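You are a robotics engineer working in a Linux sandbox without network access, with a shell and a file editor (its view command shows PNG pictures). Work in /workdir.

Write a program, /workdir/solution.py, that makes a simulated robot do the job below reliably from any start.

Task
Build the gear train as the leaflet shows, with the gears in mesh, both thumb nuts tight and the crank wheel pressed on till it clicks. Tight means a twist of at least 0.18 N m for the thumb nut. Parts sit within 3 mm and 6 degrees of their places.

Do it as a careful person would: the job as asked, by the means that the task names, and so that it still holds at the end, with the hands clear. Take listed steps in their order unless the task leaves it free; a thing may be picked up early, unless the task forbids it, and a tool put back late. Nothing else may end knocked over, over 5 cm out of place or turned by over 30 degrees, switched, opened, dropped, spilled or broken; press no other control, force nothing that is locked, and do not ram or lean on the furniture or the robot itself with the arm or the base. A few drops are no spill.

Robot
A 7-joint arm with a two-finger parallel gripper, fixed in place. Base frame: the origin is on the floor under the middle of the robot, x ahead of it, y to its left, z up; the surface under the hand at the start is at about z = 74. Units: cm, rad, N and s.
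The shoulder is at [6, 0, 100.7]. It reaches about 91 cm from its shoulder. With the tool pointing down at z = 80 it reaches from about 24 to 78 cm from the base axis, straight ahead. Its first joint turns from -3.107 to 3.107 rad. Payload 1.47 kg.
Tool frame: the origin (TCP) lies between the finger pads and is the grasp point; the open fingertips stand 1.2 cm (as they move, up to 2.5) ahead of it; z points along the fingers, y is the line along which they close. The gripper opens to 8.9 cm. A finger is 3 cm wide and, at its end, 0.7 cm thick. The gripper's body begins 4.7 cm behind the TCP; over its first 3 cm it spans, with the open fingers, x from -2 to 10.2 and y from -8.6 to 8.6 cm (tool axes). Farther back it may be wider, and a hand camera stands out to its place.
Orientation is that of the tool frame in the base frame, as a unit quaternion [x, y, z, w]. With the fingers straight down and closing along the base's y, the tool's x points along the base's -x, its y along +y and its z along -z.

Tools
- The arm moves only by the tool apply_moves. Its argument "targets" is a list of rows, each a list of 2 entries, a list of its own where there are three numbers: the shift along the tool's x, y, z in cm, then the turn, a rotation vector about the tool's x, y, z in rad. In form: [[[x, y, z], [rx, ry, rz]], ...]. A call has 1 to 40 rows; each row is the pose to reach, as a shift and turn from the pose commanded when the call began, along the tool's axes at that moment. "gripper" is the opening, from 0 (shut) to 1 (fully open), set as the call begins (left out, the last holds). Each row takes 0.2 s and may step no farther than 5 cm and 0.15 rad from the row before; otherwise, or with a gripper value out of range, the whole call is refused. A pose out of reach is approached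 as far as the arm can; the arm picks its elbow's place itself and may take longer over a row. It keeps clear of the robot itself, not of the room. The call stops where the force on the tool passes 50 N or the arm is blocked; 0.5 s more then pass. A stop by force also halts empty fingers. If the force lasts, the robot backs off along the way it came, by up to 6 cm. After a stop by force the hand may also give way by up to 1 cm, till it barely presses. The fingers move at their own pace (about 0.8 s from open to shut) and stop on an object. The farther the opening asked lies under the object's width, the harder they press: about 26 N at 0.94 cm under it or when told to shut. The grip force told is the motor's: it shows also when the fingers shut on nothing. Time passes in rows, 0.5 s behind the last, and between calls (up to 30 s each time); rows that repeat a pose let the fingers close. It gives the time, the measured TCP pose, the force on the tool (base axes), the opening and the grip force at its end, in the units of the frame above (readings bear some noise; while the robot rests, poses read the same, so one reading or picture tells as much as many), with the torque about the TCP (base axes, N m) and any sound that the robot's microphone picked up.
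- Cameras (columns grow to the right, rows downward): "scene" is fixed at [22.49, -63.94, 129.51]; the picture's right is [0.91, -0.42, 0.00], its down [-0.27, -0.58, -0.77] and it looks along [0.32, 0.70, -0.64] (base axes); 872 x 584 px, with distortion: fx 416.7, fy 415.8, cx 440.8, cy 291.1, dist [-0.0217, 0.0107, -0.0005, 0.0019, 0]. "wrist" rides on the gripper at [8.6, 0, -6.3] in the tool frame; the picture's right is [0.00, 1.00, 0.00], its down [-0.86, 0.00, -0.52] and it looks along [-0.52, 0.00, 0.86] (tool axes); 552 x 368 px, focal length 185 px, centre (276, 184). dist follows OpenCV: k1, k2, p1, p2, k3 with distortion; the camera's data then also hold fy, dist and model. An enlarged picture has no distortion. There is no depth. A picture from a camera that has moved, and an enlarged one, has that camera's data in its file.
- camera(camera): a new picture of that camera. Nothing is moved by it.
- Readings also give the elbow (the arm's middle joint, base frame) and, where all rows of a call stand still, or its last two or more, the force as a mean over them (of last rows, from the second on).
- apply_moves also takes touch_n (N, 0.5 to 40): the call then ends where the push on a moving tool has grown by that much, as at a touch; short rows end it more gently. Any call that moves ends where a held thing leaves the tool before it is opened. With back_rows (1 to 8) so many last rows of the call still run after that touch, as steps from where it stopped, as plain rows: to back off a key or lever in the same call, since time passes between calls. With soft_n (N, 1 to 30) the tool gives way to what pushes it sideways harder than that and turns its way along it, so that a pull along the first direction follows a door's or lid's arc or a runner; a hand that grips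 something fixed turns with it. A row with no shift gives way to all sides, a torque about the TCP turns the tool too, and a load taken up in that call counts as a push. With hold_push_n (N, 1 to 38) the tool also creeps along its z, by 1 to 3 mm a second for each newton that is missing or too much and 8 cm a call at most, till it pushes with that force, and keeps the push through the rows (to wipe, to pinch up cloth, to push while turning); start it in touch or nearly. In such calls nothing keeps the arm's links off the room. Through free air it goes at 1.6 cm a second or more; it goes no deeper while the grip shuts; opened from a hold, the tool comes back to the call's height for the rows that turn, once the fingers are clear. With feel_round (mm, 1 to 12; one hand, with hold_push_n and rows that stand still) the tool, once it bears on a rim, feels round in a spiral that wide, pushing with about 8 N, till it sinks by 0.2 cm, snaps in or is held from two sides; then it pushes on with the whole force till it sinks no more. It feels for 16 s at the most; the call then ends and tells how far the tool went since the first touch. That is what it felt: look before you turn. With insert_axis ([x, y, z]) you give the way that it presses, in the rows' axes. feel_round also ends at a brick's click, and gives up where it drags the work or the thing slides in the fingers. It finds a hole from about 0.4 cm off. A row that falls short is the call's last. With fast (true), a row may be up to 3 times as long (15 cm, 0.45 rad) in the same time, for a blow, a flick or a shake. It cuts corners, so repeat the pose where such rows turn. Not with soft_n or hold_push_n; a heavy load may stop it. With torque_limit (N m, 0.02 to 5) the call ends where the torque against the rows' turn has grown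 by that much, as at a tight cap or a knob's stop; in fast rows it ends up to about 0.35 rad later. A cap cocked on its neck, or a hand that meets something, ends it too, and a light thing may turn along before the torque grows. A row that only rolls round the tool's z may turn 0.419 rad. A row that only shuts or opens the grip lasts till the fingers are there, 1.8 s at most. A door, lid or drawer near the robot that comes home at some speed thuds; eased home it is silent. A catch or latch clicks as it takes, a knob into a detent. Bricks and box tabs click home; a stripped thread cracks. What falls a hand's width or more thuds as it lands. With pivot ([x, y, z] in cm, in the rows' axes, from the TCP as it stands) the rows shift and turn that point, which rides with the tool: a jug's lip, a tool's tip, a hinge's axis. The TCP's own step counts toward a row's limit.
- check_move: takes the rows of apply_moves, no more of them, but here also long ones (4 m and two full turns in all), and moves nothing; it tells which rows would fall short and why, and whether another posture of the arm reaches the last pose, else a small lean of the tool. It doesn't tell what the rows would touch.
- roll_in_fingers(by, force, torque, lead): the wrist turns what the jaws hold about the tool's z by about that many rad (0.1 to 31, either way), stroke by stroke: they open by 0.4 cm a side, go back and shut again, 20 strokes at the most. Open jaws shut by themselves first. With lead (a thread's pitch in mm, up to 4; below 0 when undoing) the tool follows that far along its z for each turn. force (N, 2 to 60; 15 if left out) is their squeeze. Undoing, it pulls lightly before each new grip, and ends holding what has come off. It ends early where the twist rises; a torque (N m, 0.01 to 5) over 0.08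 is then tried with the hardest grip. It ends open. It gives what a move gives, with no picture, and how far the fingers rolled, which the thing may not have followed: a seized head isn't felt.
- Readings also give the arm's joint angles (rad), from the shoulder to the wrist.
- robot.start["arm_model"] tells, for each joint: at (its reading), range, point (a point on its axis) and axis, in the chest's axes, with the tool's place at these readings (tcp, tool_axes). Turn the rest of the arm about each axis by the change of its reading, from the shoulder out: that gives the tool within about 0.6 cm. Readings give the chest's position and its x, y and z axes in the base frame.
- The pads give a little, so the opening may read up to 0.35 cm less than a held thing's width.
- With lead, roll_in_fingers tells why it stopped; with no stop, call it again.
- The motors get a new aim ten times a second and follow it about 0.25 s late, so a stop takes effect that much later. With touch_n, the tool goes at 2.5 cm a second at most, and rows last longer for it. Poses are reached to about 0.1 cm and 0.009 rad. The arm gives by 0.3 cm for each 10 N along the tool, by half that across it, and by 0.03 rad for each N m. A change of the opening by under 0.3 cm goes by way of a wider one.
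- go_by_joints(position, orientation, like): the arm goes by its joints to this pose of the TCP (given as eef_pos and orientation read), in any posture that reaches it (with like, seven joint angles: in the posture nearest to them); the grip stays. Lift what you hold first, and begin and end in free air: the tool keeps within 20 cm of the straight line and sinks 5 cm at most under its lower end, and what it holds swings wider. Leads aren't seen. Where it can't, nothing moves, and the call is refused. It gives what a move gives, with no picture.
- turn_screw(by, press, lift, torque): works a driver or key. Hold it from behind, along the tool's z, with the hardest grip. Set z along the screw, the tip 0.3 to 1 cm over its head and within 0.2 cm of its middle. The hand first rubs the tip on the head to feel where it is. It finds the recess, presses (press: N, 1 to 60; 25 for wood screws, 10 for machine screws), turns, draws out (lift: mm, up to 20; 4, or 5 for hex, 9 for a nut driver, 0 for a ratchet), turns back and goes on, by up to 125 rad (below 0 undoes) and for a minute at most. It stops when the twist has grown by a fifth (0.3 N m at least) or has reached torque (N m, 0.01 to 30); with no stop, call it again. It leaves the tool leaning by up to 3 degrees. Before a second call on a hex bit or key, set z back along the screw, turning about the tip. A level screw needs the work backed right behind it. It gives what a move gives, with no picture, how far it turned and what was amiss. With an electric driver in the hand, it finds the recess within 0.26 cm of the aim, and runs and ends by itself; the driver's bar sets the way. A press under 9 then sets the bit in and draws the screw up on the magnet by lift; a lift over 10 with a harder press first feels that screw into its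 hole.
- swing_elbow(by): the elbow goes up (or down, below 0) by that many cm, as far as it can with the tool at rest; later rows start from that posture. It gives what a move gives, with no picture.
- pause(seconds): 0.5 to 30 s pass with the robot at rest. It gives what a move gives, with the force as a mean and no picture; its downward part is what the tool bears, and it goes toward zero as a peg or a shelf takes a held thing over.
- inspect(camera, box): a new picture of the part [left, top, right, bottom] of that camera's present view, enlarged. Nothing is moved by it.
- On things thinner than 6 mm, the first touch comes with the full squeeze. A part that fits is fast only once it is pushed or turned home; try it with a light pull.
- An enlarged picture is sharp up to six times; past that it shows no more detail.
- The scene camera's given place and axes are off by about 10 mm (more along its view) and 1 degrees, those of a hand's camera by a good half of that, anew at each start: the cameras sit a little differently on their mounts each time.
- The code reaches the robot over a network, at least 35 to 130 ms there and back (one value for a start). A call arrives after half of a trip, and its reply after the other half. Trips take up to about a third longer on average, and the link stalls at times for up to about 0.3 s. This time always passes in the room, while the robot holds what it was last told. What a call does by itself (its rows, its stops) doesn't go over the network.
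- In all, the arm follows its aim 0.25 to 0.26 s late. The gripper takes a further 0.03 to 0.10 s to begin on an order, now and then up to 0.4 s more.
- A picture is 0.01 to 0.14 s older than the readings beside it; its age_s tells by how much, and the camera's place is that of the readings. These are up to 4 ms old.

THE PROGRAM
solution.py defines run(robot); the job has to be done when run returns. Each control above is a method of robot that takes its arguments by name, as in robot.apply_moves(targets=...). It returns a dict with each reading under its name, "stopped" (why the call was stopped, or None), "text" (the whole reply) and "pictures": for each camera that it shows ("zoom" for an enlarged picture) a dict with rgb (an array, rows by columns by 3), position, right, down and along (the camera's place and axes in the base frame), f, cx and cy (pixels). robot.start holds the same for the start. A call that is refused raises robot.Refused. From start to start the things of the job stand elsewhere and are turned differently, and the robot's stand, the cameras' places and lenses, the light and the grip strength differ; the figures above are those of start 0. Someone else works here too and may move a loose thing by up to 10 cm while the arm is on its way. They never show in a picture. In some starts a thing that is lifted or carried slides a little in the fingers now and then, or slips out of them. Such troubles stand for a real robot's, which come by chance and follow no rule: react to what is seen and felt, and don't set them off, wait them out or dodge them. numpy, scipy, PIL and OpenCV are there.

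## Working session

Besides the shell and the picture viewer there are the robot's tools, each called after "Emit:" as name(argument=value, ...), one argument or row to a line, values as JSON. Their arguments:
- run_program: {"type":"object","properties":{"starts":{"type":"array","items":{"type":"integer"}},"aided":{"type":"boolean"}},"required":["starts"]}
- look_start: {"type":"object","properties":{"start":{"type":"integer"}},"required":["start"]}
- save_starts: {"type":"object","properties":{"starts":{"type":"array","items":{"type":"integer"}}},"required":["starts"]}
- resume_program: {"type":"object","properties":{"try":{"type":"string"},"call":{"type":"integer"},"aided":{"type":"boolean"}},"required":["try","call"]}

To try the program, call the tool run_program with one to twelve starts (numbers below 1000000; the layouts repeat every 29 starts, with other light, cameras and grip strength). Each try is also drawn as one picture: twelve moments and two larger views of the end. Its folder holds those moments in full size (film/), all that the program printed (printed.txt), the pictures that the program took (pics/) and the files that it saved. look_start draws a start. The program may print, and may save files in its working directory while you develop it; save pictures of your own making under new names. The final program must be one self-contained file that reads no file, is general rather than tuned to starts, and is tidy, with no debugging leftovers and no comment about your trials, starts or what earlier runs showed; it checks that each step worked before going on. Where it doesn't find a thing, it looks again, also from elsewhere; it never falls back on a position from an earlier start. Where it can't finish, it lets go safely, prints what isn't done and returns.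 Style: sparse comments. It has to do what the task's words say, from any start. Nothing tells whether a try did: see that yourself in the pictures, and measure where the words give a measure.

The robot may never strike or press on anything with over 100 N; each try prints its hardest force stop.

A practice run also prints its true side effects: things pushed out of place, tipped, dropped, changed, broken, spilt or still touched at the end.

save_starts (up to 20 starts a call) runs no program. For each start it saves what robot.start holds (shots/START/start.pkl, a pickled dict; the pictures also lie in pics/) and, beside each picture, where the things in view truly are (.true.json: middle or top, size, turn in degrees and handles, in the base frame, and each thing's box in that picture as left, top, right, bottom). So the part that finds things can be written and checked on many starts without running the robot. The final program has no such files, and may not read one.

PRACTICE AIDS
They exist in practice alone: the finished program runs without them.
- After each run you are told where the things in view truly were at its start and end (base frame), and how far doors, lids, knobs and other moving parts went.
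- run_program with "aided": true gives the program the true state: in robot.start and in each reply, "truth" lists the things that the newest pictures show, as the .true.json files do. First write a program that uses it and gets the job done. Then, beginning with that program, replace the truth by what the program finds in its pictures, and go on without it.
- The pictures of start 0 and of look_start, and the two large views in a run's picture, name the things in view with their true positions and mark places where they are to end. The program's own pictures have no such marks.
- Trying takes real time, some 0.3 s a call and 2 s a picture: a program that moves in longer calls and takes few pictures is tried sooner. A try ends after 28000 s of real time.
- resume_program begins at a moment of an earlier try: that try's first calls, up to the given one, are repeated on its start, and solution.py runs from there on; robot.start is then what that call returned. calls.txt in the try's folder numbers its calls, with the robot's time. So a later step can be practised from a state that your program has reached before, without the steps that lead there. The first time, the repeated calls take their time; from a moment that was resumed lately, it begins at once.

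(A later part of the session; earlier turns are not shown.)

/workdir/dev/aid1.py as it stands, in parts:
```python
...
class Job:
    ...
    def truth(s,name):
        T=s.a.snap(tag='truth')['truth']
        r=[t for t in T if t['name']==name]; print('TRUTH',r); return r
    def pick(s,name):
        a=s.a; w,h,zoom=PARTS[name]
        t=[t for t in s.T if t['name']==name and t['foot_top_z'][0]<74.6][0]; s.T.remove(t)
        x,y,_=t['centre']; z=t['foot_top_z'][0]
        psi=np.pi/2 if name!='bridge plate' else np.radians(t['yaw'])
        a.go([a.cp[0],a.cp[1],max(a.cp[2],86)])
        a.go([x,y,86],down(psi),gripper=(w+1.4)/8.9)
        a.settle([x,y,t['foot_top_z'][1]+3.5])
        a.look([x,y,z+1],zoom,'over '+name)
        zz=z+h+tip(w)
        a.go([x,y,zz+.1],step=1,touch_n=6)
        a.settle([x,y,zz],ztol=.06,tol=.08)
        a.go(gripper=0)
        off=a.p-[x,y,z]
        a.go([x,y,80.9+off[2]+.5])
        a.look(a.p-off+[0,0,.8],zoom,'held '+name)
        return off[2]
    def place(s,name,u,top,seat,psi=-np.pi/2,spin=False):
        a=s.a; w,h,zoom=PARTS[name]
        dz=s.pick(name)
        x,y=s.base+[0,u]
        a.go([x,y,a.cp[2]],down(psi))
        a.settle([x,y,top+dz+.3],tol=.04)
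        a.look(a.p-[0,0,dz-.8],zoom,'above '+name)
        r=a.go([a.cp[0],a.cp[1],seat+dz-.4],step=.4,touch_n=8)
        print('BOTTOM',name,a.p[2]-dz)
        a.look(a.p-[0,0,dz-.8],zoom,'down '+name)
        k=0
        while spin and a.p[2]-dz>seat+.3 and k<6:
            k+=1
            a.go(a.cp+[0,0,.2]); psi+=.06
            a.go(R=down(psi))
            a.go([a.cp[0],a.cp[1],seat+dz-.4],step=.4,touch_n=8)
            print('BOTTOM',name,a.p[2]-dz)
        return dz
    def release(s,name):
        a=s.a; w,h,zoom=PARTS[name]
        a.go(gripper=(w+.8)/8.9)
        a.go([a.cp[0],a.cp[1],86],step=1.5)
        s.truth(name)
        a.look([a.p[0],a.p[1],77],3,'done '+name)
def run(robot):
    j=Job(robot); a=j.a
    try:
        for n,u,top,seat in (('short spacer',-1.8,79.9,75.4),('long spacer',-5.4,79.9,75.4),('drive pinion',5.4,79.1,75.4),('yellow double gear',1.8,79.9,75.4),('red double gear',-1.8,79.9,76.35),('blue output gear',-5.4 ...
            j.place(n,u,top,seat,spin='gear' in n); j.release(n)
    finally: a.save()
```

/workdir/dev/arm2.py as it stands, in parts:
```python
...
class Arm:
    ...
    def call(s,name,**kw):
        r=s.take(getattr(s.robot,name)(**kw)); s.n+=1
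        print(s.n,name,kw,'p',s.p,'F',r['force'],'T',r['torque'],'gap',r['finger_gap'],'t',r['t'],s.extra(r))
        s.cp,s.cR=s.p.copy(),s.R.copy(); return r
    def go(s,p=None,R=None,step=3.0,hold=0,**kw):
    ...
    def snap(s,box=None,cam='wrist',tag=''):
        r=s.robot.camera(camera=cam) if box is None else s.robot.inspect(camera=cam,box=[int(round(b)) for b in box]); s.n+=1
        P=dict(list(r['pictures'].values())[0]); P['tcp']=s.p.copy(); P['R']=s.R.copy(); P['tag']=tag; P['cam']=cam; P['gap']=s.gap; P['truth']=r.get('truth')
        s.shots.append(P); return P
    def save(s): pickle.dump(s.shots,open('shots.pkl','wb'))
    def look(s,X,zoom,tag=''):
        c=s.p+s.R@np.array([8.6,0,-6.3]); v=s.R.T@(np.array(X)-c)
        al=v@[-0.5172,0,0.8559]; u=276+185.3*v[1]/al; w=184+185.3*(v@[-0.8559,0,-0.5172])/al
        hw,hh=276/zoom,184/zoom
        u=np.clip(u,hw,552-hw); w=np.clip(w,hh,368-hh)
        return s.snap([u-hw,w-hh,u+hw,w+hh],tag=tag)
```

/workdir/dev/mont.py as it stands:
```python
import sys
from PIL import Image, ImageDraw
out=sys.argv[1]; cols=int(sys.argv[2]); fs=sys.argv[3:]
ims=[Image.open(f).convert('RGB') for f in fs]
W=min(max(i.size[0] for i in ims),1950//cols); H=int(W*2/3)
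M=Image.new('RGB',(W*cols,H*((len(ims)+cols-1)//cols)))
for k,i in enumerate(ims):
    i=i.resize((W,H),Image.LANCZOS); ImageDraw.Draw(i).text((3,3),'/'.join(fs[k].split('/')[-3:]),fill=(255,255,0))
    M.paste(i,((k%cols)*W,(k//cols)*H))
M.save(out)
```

View /workdir/pics/m.png

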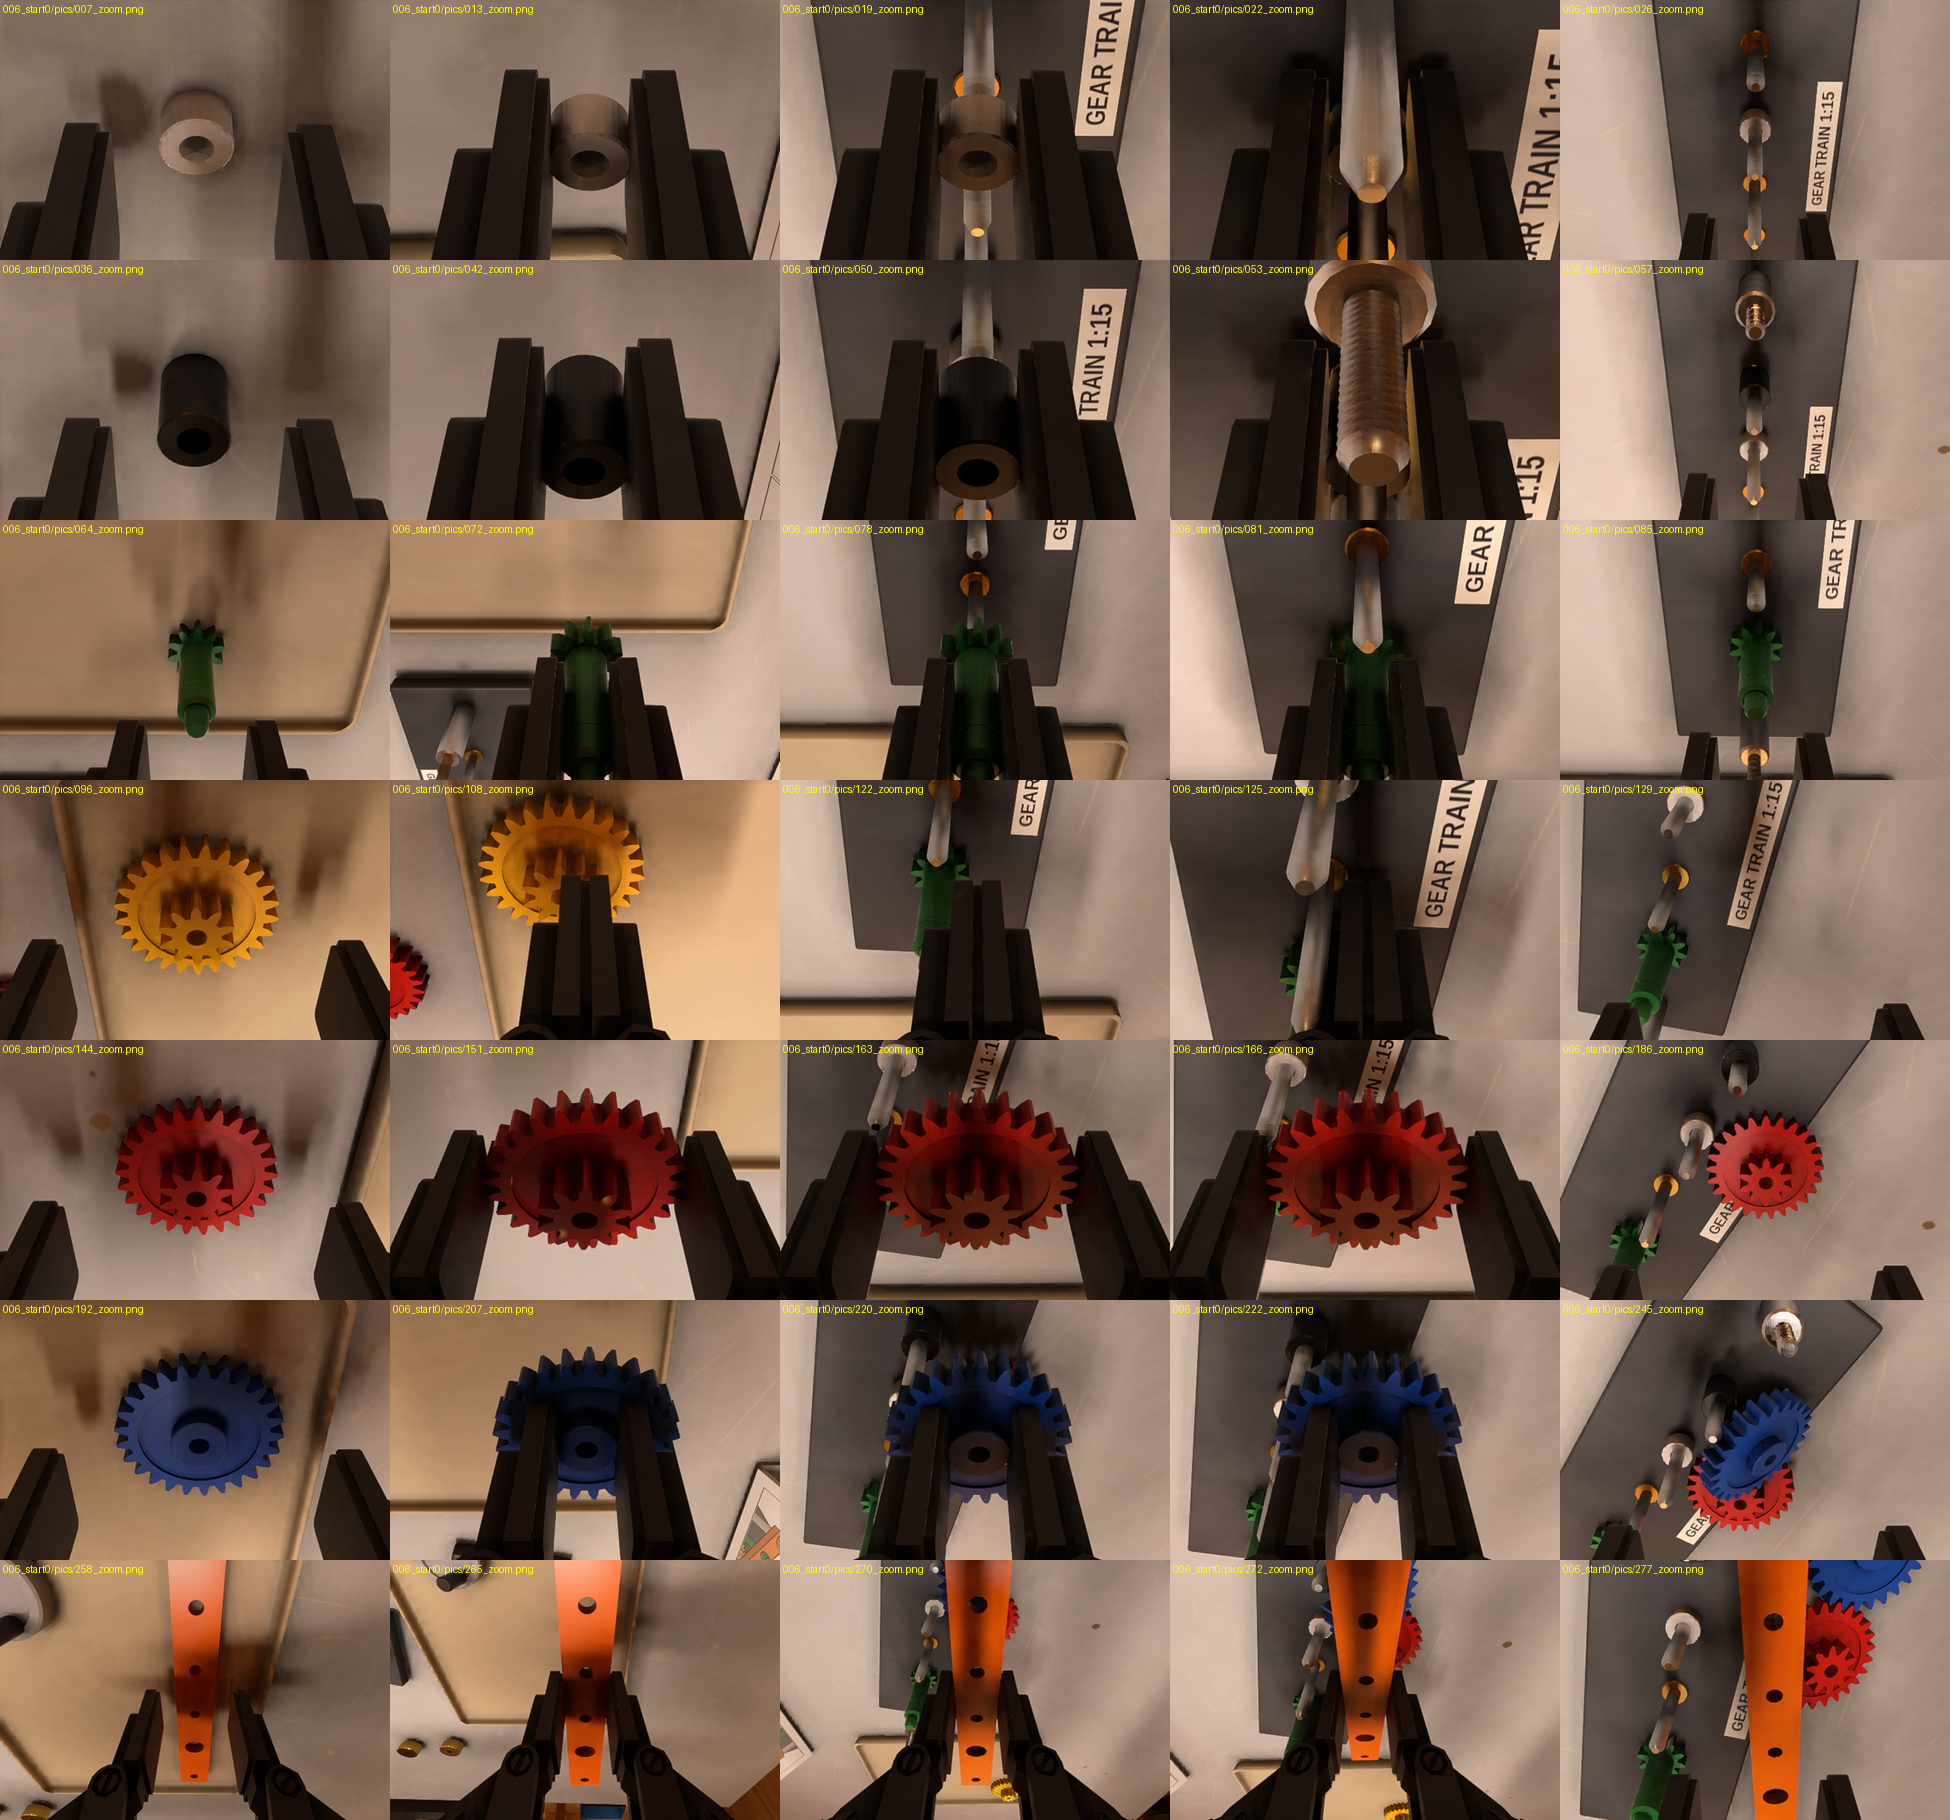

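```bash
cd /workdir; sed -n 66,74p runs/006_start0/calls.txt; grep -n "^\(6[6-9]\|7[0-3]\) " runs/006_start0/printed.txt | cut -c1-120
python3 - <<'E'
import json,glob
for s in range(15):
    seen={}
    for c in ('scene','wrist'):
        for t in json.load(open(f'shots/{s}/pics/000_{c}.true.json'))['things']:
            if 'tray' in t['name'] or 'leaf' in t['name'] or 'base' in t['name']: seen[t['name']]=(t['centre'],t['yaw'],t['size'] if 'leaf' in t['name'] else '')
    print(s,seen)
import pickle
for P in pickle.load(open('runs/006_start0/shots.pkl','rb')):
    for t in P['truth'] or []:
        if 'leaf' in t['name']: L=t
print(L)
E
python3 - <<'E'
s=open('/workdir/dev/aid1.py').read()
s=s.replace("psi=np.pi/2 if name!='bridge plate' else np.radians(t['yaw'])","psi=np.arctan2(y,x-6)+np.radians(160) if name!='bridge plate' else np.radians(t['yaw'])")
s=s.replace("        dz=s.pick(name)\n        x,y=s.base+[0,u]","""        dz=s.pick(name)
        if a.gap<w-.3: raise SystemExit('no grip')
        b=[t for t in a.snap(cam='wrist',tag='base')['truth']+a.snap(cam='scene',tag='base')['truth'] if t['name']=='gear train base']
        print('BASE',b[:1])
        x,y=s.base+[0,u]""")
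s=s.replace("            j.place(n,u,top,seat,spin='gear' in n); j.release(n)","""            if not [t for t in j.T if t['name']==n and t['foot_top_z'][0]<74.6]: continue
            j.place(n,u,top,seat,spin='gear' in n); j.release(n)""")
open('/workdir/dev/aid1.py','w').write(s)
E
cat dev/arm2.py dev/aid1.py > solution.py
```

```text
66 88.7 s apply_moves
67 88.8 s inspect
68 89.9 s apply_moves
69 91.3 s apply_moves
70 91.4 s camera
71 91.6 s inspect
72 92.4 s apply_moves
73 95.3 s apply_moves
74 98.2 s apply_moves
54:66 go [57.93  3.3  79.72] {'touch_n': 8} err [0.03 0.06 0.39] rot [ 0.004 -0.004  0.003] F [-0.4, 0.7, 0.3] T [0.01, 
56:68 go [57.93  3.3  80.11] {'gripper': 0.23595505617977527} err [-0.08  0.02  0.  ] rot [ 0.004 -0.004  0.003] F [0.7,
57:69 go [57.93  3.3  86.  ] {} err [-0.   -0.02 -0.01] rot [ 0.004 -0.004  0.003] F [0.6, -0.5, 0.4] T [0.0, 0.05, -0.0
59:72 go [57.93  3.3  86.  ] {} err [ 0.01 -0.04 -0.04] rot [ 0.004 -0.004  0.003] F [-0.5, -0.7, -0.3] T [0.0, -0.01, 0
60:73 go [55.52 15.25 86.  ] {'gripper': 0.7640449438202248} err [ 0.04  0.09 -0.08] rot [-0.006 -0.002  0.002] F [0.2, 
0 {'gear tray': ([61.0, 23.0, 74.6], -90.0, ''), 'gear train base': ([58.0, -2.0, 77.3], -90.0, '')}
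1 {'gear train base': ([58.0, -12.0, 77.3], -90.0, ''), 'fittings tray': ([62.0, -37.0, 74.6], -90.0, ''), 'gear tray': ([61.0, 13.0, 74.6], -90.0, '')}
2 {'fittings tray': ([54.6, -32.3, 74.6], -89.0, '')}
3 {'gear train base': ([58.0, -12.0, 77.3], -90.0, ''), 'gear tray': ([61.0, 13.0, 74.6], -90.0, '')}
4 {'gear train base': ([58.0, 8.0, 77.3], -90.0, ''), 'fittings tray': ([61.7, -16.8, 74.6], -97.0, '')}
5 {'gear train base': ([58.0, 8.0, 77.3], -90.0, ''), 'fittings tray': ([63.0, -16.3, 74.6], -83.0, '')}
6 {'fittings tray': ([61.2, -30.4, 74.6], -93.0, ''), 'gear train base': ([58.0, -7.0, 77.3], -90.0, '')}
7 {'gear tray': ([61.0, 23.0, 74.6], -90.0, '')}
8 {'gear tray': ([61.0, 23.0, 74.6], -90.0, '')}
9 {'gear train base': ([63.0, -2.0, 77.3], -90.0, ''), 'gear tray': ([66.0, 23.0, 74.6], -90.0, '')}
10 {'gear tray': ([61.0, 33.0, 74.6], -90.0, ''), 'gear train base': ([58.0, 8.0, 77.3], -90.0, '')}
11 {'gear train base': ([58.0, 8.0, 77.3], -90.0, ''), 'fittings tray': ([62.0, -17.0, 74.6], -90.0, '')}
12 {'gear tray': ([61.0, 33.0, 74.6], -90.0, '')}
13 {'fittings tray': ([60.8, -37.1, 74.6], -90.0, ''), 'gear train base': ([58.0, -12.0, 77.3], -90.0, '')}
14 {'gear tray': ([61.0, 23.0, 74.6], -90.0, '')}
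{'name': 'gear train leaflet', 'centre': [88.7, -4.2, 87.3], 'size': [42.0, 19.3, 26.5], 'yaw': -91.0, 'tilt': 0, 'foot_top_z': [74.0, 100.5]}
```

Emit:
resume_program(
  try="runs/006_start0",
  call=70,
  aided=true,
)

```text
start 0: the program ran to its end; ended at 248 s after 124 calls; force stops 0; side effects: none; picture: runs/007_start0/film.png
truly, at the start (base frame, cm): short spacer middle [72.8, -3.2, 74.5], turned 105.0 degrees; long spacer middle [72.9, 1.4, 74.9], turned 43.0 degrees; drive pinion middle [65.5, 18.0, 77.1], turned -94.0 degrees; yellow double gear middle [53.1, 27.2, 75.3], turned -88.0 degrees; red double gear middle [43.7, 21.0, 74.9], turned -55.0 degrees; blue output gear middle [68.9, 27.2, 75.0], turned -85.0 degrees; bridge plate middle [62.0, -31.1, 74.8], turned 3.0 degrees; thumb nut middle [42.6, -14.5, 74.7], turned -46.0 degrees; thumb nut middle [41.9, -8.7, 74.7], turned -64.0 degrees; crank wheel middle [67.5, -21.8, 75.9], turned -155.0 degrees; gear tray middle [61.0, 23.0, 74.6], turned -90.0 degrees; gear train base middle [58.0, -2.0, 77.3], turned -90.0 degrees
truly, at the end (base frame, cm): drive pinion middle [58.0, 3.4, 78.1], turned 79.0 degrees; yellow double gear middle [58.0, -0.2, 76.3], turned 0.0 degrees; red double gear middle [58.0, -3.8, 77.2], turned 35.0 degrees; blue output gear middle [58.0, -7.4, 77.9], turned 2.0 degrees; bridge plate middle [58.1, -2.0, 79.0], turned -90.0 degrees; thumb nut middle [42.6, -14.5, 74.7], turned -46.0 degrees; thumb nut middle [41.9, -8.7, 74.7], turned -64.0 degrees; crank wheel middle [67.5, -21.8, 75.9], turned -155.0 degrees; gear train base middle [58.0, -2.0, 77.3], turned -90.0 degrees; fittings tray middle [61.7, -26.1, 74.6], turned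 -87.0 degrees; gear tray middle [61.0, 23.0, 74.6], turned -90.0 degrees; gear train leaflet middle [88.7, -4.2, 87.3], turned -91.0 degrees
06 -0.02  0.05] rot [-0.     0.006 -0.004] F [0.1, 0.5, -0.5] T [0.01, 0.02, 0.01] gap 2.41 25.8 t 229.4 []
105 go [ 62.   -31.1   84.11] {} err [-0.26  0.05  0.  ] rot [-0.     0.006 -0.004] F [0.7, -0.8, -0.3] T [0.02, -0.02, 0.02] gap 2.41 25.5 t 230.8 []
BASE [{'name': 'gear train base', 'centre': [58.0, -2.0, 77.3], 'size': [23.0, 8.5, 6.6], 'yaw': -90.0, 'tilt': 0, 'foot_top_z': [74.0, 80.6]}]
109 go [58.   -2.   84.11] {} err [-0.08  0.23 -0.2 ] rot [0.001 0.004 0.001] F [0.2, -0.2, 0.0] T [0.02, -0.02, 0.01] gap 2.41 25.5 t 234.5 []
110 go [58.   -2.   83.81] {} err [-0.07  0.22 -0.14] rot [0.001 0.004 0.003] F [1.2, -0.2, 0.7] T [0.02, 0.01, -0.01] gap 2.41 26.5 t 235.5 []
111 go [58.05 -2.16 83.91] {} err [-0.05  0.24 -0.15] rot [0.001 0.004 0.003] F [1.0, -0.8, 0.1] T [-0.01, 0.03, 0.02] gap 2.41 26.5 t 236.6 []
112 go [58.04 -2.18 83.93] {} err [ 0.01  0.14 -0.2 ] rot [0.001 0.004 0.003] F [0.8, -0.7, -0.9] T [-0.01, 0.03, -0.01] gap 2.41 25.7 t 237.6 []
113 go [57.99 -2.11 83.96] {} err [-0.07  0.11 -0.16] rot [0.001 0.004 0.003] F [0.0, 0.1, -0.4] T [0.01, 0.0, -0.01] gap 2.41 26.0 t 238.7 []
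114 go [58.05 -2.08 83.93] {} err [ 0.02  0.12 -0.13] rot [0.001 0.004 0.003] F [-0.4, 0.6, 0.0] T [0.02, -0.01, -0.01] gap 2.41 25.7 t 239.7 []
115 go [57.99 -2.09 83.91] {} err [-0.06  0.08 -0.13] rot [0.001 0.004 0.003] F [-1.0, 0.1, 0.0] T [0.0, -0.02, 0.01] gap 2.41 25.9 t 240.8 []
116 go [58.04 -2.06 83.9 ] {} err [-0.09  0.08 -0.01] rot [0.001 0.004 0.003] F [-0.1, 0.1, -0.4] T [-0.01, 0.0, 0.04] gap 2.41 26.2 t 241.8 []
117 go [58.07 -2.06 83.82] {} err [-0.06  0.04 -0.05] rot [0.001 0.004 0.003] F [0.8, 0.6, -0.2] T [-0.03, -0.01, 0.02] gap 2.41 25.5 t 242.8 []
119 go [58.07 -2.06 80.91] {'touch_n': 8} err [-0.01  0.03  0.37] rot [0.001 0.004 0.003] F [-0.6, -0.2, 1.0] T [0.05, 0.01, 0.0] gap 2.41 26.4 t 245.5 ["stopped in row 8: the force on the tool changed by as much as was asked; the commanded pose now lies on the row's line, as far along as the tool got"]
BOTTOM bridge plate 78.57000000000001
121 go [58.07 -2.06 81.28] {'gripper': 0.3595505617977528} err [-0.01  0.1   0.  ] rot [0.004 0.004 0.003] F [-0.2, -0.6, -0.6] T [-0.01, 0.02, 0.0] gap 3.13 0.0 t 246.7 []
122 go [58.07 -2.06 86.  ] {} err [-0.09  0.12 -0.02] rot [0.003 0.003 0.003] F [0.2, -0.5, 0.0] T [0.0, 0.0, -0.01] gap 3.13 0.1 t 248.1 []
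TRUTH [{'name': 'bridge plate', 'centre': [58.1, -2.0, 79.0], 'size': [21.2, 2.4, 0.8], 'yaw': -90.0, 'tilt': 0, 'foot_top_z': [78.6, 79.4]}]
```

```bash
cd /workdir; d=$(ls -d runs/* | tail -1); echo $d; grep -e BOTTOM -e TRUTH -e touch_n -e "'gripper': 0}" -e BASE $d/printed.txt | cut -c1-230; python3 dev/mont.py pics/m.png 5 $(ls $d/pics/*zoom.png | tail -20)
```

```text
runs/007_start0
7 go [53.1  27.2  76.86] {'touch_n': 6} err [-0.05 -0.01 -0.06] rot [-0.002  0.004 -0.004] F [0.6, -0.2, -0.3] T [0.02, 0.04, 0.0] gap 6.82 0.0 t 102.7 []
9 go [53.1  27.2  76.76] {'gripper': 0} err [-0.06  0.01 -0.03] rot [-0.003  0.006  0.002] F [0.3, 0.1, 0.6] T [-0.03, 0.01, 0.02] gap 5.4 26.0 t 105.5 []
BASE [{'name': 'gear train base', 'centre': [58.0, -2.0, 77.3], 'size': [23.0, 8.5, 6.6], 'yaw': -90.0, 'tilt': 0, 'foot_top_z': [74.0, 80.6]}]
24 go [58.02 -0.33 77.33] {'touch_n': 8} err [-0.03  0.09  1.06] rot [-0.001  0.004 -0.   ] F [-0.8, -0.8, 0.4] T [-0.03, 0.02, 0.03] gap 5.4 26.1 t 126.0 ["stopped in row 13: the force on the tool changed by as much as was asked;
BOTTOM yellow double gear 76.06
28 go [58.02 -0.33 77.33] {'touch_n': 8} err [-0.02  0.05  0.42] rot [ 0.001  0.001 -0.001] F [0.5, -0.5, 0.1] T [0.04, 0.01, -0.04] gap 5.4 25.5 t 129.5 ["stopped in row 4: the force on the tool changed by as much as was asked; t
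BOTTOM yellow double gear 75.42
TRUTH [{'name': 'yellow double gear', 'centre': [58.0, -0.2, 76.3], 'size': [5.4, 5.4, 1.8], 'yaw': -5.0, 'tilt': 0, 'foot_top_z': [75.4, 77.2]}]
42 go [43.7  21.   76.46] {'touch_n': 6} err [-0.01  0.03  0.09] rot [-0.002  0.002 -0.001] F [-0.8, -0.9, 0.8] T [-0.02, 0.01, -0.02] gap 6.75 0.0 t 149.2 []
45 go [43.72 20.98 76.29] {'gripper': 0} err [-0.02  0.05  0.04] rot [ 0.002  0.002 -0.003] F [-0.5, -0.2, -0.9] T [-0.05, -0.02, 0.02] gap 5.41 25.7 t 152.8 []
BASE [{'name': 'gear train base', 'centre': [58.0, -2.0, 77.3], 'size': [23.0, 8.5, 6.6], 'yaw': -90.0, 'tilt': 0, 'foot_top_z': [74.0, 80.6]}]
57 go [58.08 -3.83 78.28] {'touch_n': 8} err [-0.04  0.01  3.46] rot [0.003 0.003 0.003] F [-1.7, -1.5, 0.0] T [-0.03, 0.01, 0.04] gap 5.41 25.7 t 168.5 ["stopped in row 4: the force on the tool changed by as much as was asked; th
BOTTOM red double gear 79.41
61 go [58.08 -3.83 78.28] {'touch_n': 8} err [-0.04 -0.02  0.4 ] rot [ 0.004  0.002 -0.001] F [-1.0, 0.0, 0.6] T [0.01, 0.0, 0.02] gap 5.41 25.4 t 173.3 ["stopped in row 10: the force on the tool changed by as much as was asked; t
BOTTOM red double gear 76.35000000000001
TRUTH [{'name': 'red double gear', 'centre': [58.0, -3.8, 77.2], 'size': [5.4, 5.4, 1.8], 'yaw': 30.0, 'tilt': 0, 'foot_top_z': [76.3, 78.1]}]
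72 go [68.9  27.2  76.86] {'touch_n': 6} err [-0.15  0.07 -0.24] rot [-0.     0.002 -0.003] F [-0.7, -0.3, 0.6] T [0.01, -0.01, 0.0] gap 6.77 0.0 t 189.4 []
75 go [69.02 27.15 76.87] {'gripper': 0} err [-0.11  0.15 -0.12] rot [-0.     0.004 -0.003] F [-0.4, -0.5, 0.7] T [-0.01, 0.03, 0.02] gap 5.4 25.9 t 193.3 []
BASE [{'name': 'gear train base', 'centre': [58.0, -2.0, 77.3], 'size': [23.0, 8.5, 6.6], 'yaw': -90.0, 'tilt': 0, 'foot_top_z': [74.0, 80.6]}]
87 go [58.04 -7.4  79.25] {'touch_n': 8} err [-0.02 -0.01  0.36] rot [0.    0.    0.003] F [-0.2, 0.1, -0.3] T [-0.01, -0.02, 0.02] gap 5.4 26.0 t 210.2 ["stopped in row 9: the force on the tool changed by as much as was asked; th
BOTTOM blue output gear 77.26
TRUTH [{'name': 'blue output gear', 'centre': [58.0, -7.4, 77.9], 'size': [5.4, 5.4, 1.2], 'yaw': 2.0, 'tilt': 0, 'foot_top_z': [77.3, 78.5]}]
102 go [ 62.   -31.1   77.16] {'touch_n': 6} err [ 0.06 -0.01  0.03] rot [-0.     0.006 -0.004] F [0.2, 0.5, 0.7] T [0.0, 0.01, -0.02] gap 3.81 0.0 t 227.2 []
104 go [ 62.   -31.1   77.06] {'gripper': 0} err [ 0.06 -0.02  0.05] rot [-0.     0.006 -0.004] F [0.1, 0.5, -0.5] T [0.01, 0.02, 0.01] gap 2.41 25.8 t 229.4 []
BASE [{'name': 'gear train base', 'centre': [58.0, -2.0, 77.3], 'size': [23.0, 8.5, 6.6], 'yaw': -90.0, 'tilt': 0, 'foot_top_z': [74.0, 80.6]}]
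119 go [58.07 -2.06 80.91] {'touch_n': 8} err [-0.01  0.03  0.37] rot [0.001 0.004 0.003] F [-0.6, -0.2, 1.0] T [0.05, 0.01, 0.0] gap 2.41 26.4 t 245.5 ["stopped in row 8: the force on the tool changed by as much as was asked; the
BOTTOM bridge plate 78.57000000000001
TRUTH [{'name': 'bridge plate', 'centre': [58.1, -2.0, 79.0], 'size': [21.2, 2.4, 0.8], 'yaw': -90.0, 'tilt': 0, 'foot_top_z': [78.6, 79.4]}]
```

View /workdir/pics/m.png

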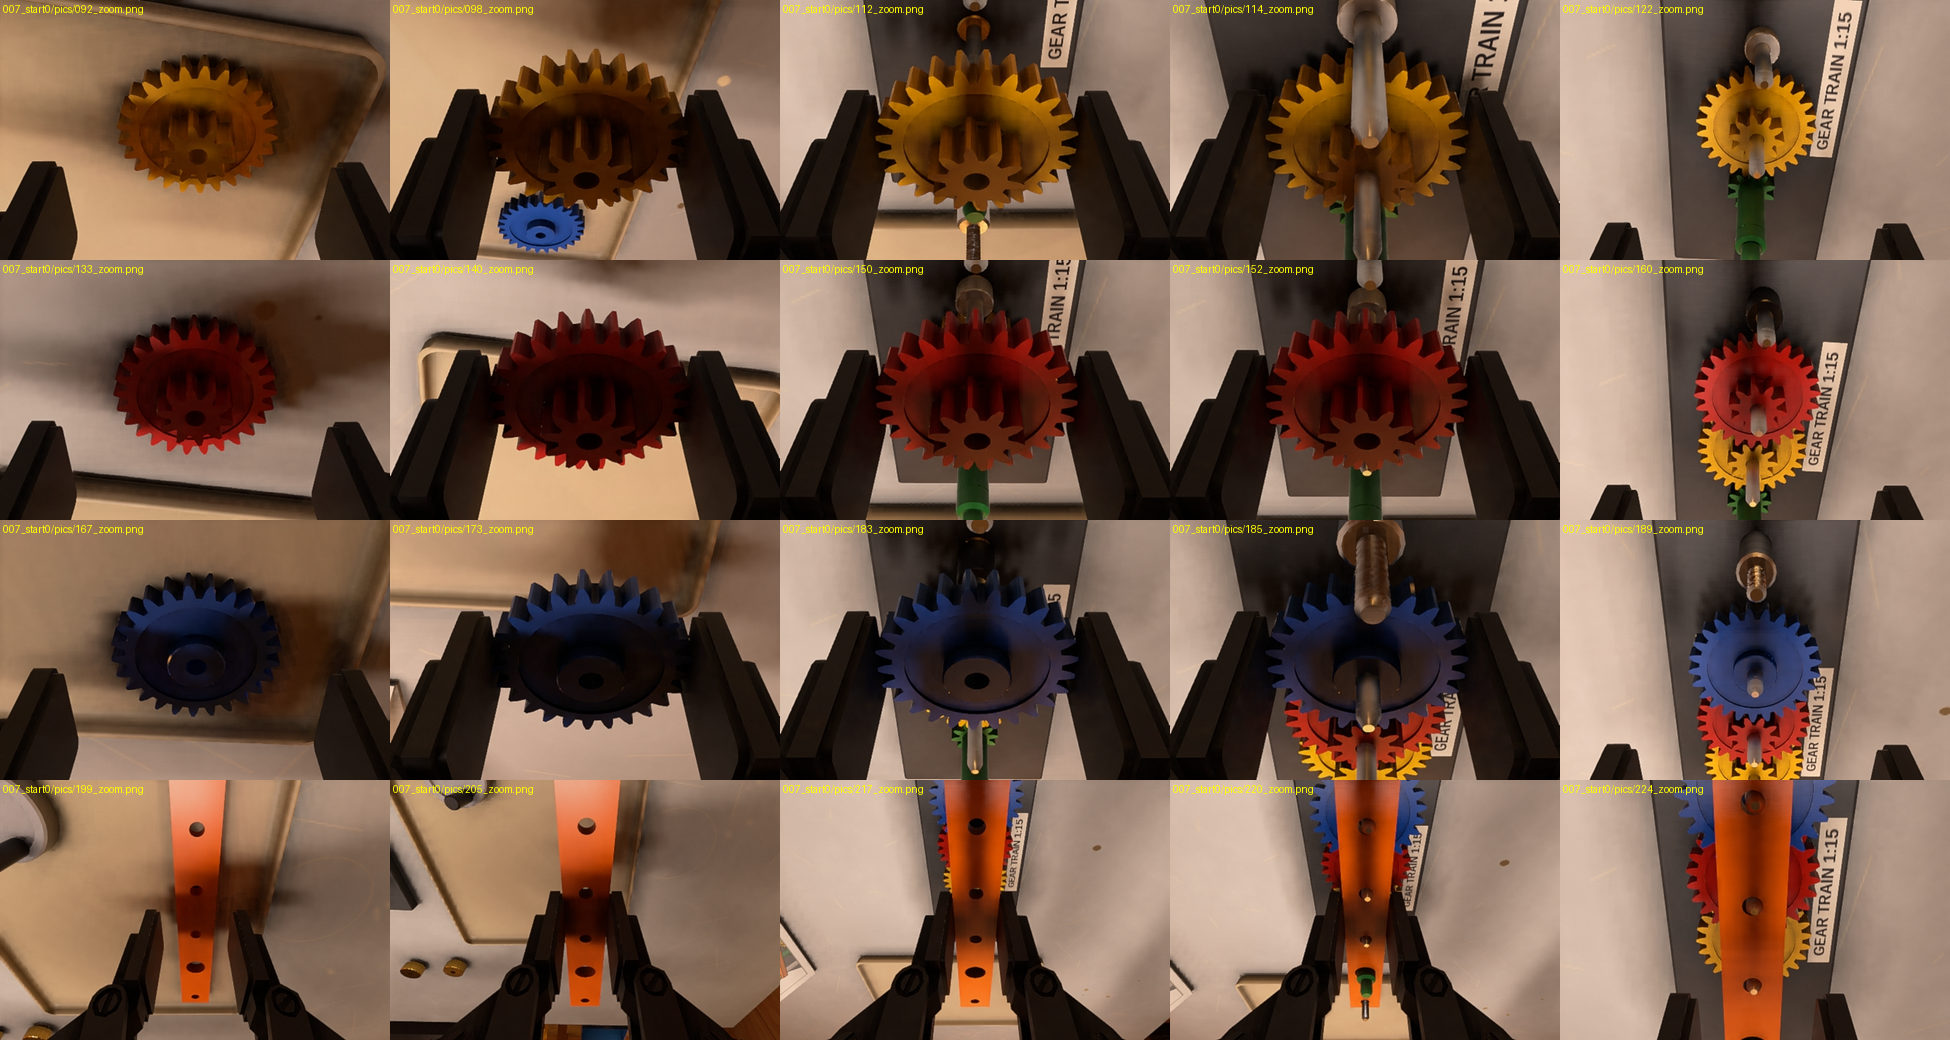

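```bash
cd /workdir; tail -3 runs/007_start0/calls.txt; python3 - <<'E'
s=open('/workdir/dev/aid1.py').read()
s=s[:s.index('def run(robot)')]+'''
def run(robot):
    j=Job(robot); a=j.a
    try:
        for u in (9.6,-9.6):
            dz=j.place('thumb nut',u,80.6,79.4)
            for k in range(6):
                r=a.call('roll_in_fingers',by=31,lead=1.0,torque=.25)
                j.truth('thumb nut'); a.look(a.p-[0,0,2],3,'rolled')
                if 'twist' in r['text'] or 'tight' in r['text']: break
            j.release('thumb nut')
        dz=j.place('crank wheel',5.4,80.8,79.0)
        j.truth('crank wheel')
        for F in (12,18,25,32):
            r=a.go(hold=8,hold_push_n=F); print('BOTTOM',a.p[2]-dz)
            j.truth('crank wheel'); a.look(a.p-[0,0,2],3,'pressed')
            if 'click' in r['text']: break
        j.release('crank wheel')
    finally: a.save()
'''
open('/workdir/dev/aid2.py','w').write(s)
E
cat dev/arm2.py dev/aid2.py > solution.py
```

```text
192 248.1 s apply_moves
193 248.2 s camera
194 248.4 s inspect
```

Emit:
resume_program(
  try="runs/007_start0",
  call=194,
  aided=true,
)

```text
start 0: the program ran to its end; ended at 691 s after 133 calls; force stops 0; side effects: none; picture: runs/008_start0/film.png
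truly, at the start (base frame, cm): short spacer middle [72.8, -3.2, 74.5], turned 105.0 degrees; long spacer middle [72.9, 1.4, 74.9], turned 43.0 degrees; drive pinion middle [65.5, 18.0, 77.1], turned -94.0 degrees; yellow double gear middle [53.1, 27.2, 75.3], turned -88.0 degrees; red double gear middle [43.7, 21.0, 74.9], turned -55.0 degrees; blue output gear middle [68.9, 27.2, 75.0], turned -85.0 degrees; bridge plate middle [62.0, -31.1, 74.8], turned 3.0 degrees; thumb nut middle [42.6, -14.5, 74.7], turned -46.0 degrees; thumb nut middle [41.9, -8.7, 74.7], turned -64.0 degrees; crank wheel middle [67.5, -21.8, 75.9], turned -155.0 degrees; gear tray middle [61.0, 23.0, 74.6], turned -90.0 degrees; gear train base middle [58.0, -2.0, 77.3], turned -90.0 degrees
truly, at the end (base frame, cm): drive pinion middle [58.0, 3.4, 78.1], turned 161.0 degrees; yellow double gear middle [58.0, -0.2, 76.3], turned -34.0 degrees; red double gear middle [58.0, -3.8, 77.2], turned 35.0 degrees; blue output gear middle [58.0, -7.4, 77.9], turned 2.0 degrees; bridge plate middle [58.0, -1.9, 79.0], turned -90.0 degrees; thumb nut middle [58.0, 7.6, 80.1], turned 68.0 degrees; thumb nut middle [58.0, -11.6, 80.1], turned 39.0 degrees; crank wheel middle [58.0, 3.4, 81.5], turned -31.0 degrees; gear train base middle [58.0, -2.0, 77.3], turned -90.0 degrees; gear tray middle [61.0, 23.0, 74.6], turned -90.0 degrees; gear train leaflet middle [88.7, -4.2, 87.3], turned -91.0 degrees; fittings tray middle [61.7, -26.1, 74.6], turned -87.0 degrees
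2 go [58.08  3.45 83.63] {} err [ 0.03 -0.01  0.04] rot [ 0.001 -0.001  0.003] F [-0.3, 0.4, 0.7] T [-0.02, 0.01, -0.03] gap 4.37 25.3 t 672.6 []
113 go [57.98  3.41 83.65] {} err [-0.01 -0.03  0.03] rot [ 0.001 -0.001  0.003] F [-0.9, 1.2, 1.0] T [-0.01, 0.05, 0.02] gap 4.37 25.8 t 673.7 []
115 go [57.98  3.41 81.18] {'touch_n': 8} err [-0.01  0.    1.4 ] rot [0.003 0.    0.003] F [0.7, 0.6, 1.6] T [0.01, -0.01, 0.02] gap 4.37 25.8 t 675.6 ['heard: snap', "stopped in row 6: the force on the tool changed by as much as was asked; the commanded pose now lies on the row's line, as far along as the tool got"]
BOTTOM crank wheel 80.0
TRUTH [{'name': 'crank wheel', 'centre': [58.0, 3.4, 81.5], 'size': [4.4, 4.4, 3.0], 'yaw': -26.0, 'tilt': 0, 'foot_top_z': [80.0, 83.0]}]
118 go [57.98  3.41 82.58] {'hold_push_n': 12} err [ 0.03  0.   -0.02] rot [ 0.003 -0.003  0.003] F [-4.2, 0.6, 10.1] T [0.0, 0.17, -0.01] gap 4.37 25.9 t 678.4 []
BOTTOM 79.98
TRUTH [{'name': 'crank wheel', 'centre': [58.0, 3.4, 81.5], 'size': [4.4, 4.4, 3.0], 'yaw': -26.0, 'tilt': 0, 'foot_top_z': [80.0, 83.0]}]
121 go [57.98  3.41 82.56] {'hold_push_n': 18} err [ 0.09  0.03 -0.04] rot [ 0.003 -0.006  0.003] F [-6.6, 0.0, 18.5] T [0.01, 0.23, -0.04] gap 4.37 25.4 t 681.1 []
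BOTTOM 79.94
TRUTH [{'name': 'crank wheel', 'centre': [58.1, 3.4, 81.5], 'size': [4.4, 4.4, 3.0], 'yaw': -26.0, 'tilt': 1, 'foot_top_z': [80.0, 83.0]}]
124 go [57.98  3.41 82.52] {'hold_push_n': 25} err [ 0.11  0.05 -0.66] rot [ 0.004 -0.007  0.003] F [-8.1, -0.7, 22.8] T [-0.02, 0.23, -0.04] gap 4.37 25.3 t 683.9 []
BOTTOM 79.28
TRUTH [{'name': 'crank wheel', 'centre': [58.1, 3.4, 81.5], 'size': [4.4, 4.4, 3.0], 'yaw': -27.0, 'tilt': 1, 'foot_top_z': [80.0, 83.0]}]
127 go [57.98  3.41 81.86] {'hold_push_n': 32} err [ 0.12  0.01 -3.56] rot [ 0.003 -0.008  0.003] F [-1.5, 1.0, 9.3] T [0.0, -0.03, 0.02] gap 4.65 21.1 t 686.6 []
BOTTOM 75.72
TRUTH [{'name': 'crank wheel', 'centre': [58.1, 3.4, 81.5], 'size': [4.4, 4.4, 3.0], 'yaw': -31.0, 'tilt': 1, 'foot_top_z': [80.0, 83.0]}]
130 go [57.98  3.41 78.3 ] {'gripper': 0.5842696629213483} err [ 0.09 -0.01  0.05] rot [ 0.003 -0.008  0.003] F [0.4, 0.0, 0.8] T [-0.01, 0.01, 0.0] gap 5.19 0.1 t 688.3 []
131 go [57.98  3.41 86.  ] {} err [-0.08 -0.1  -0.57] rot [ 0.004 -0.001  0.003] F [0.2, -0.6, 0.1] T [0.01, 0.0, -0.01] gap 5.19 0.1 t 690.2 []
TRUTH [{'name': 'crank wheel', 'centre': [58.0, 3.4, 81.5], 'size': [4.4, 4.4, 3.0], 'yaw': -31.0, 'tilt': 0, 'foot_top_z': [80.0, 83.0]}]
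```

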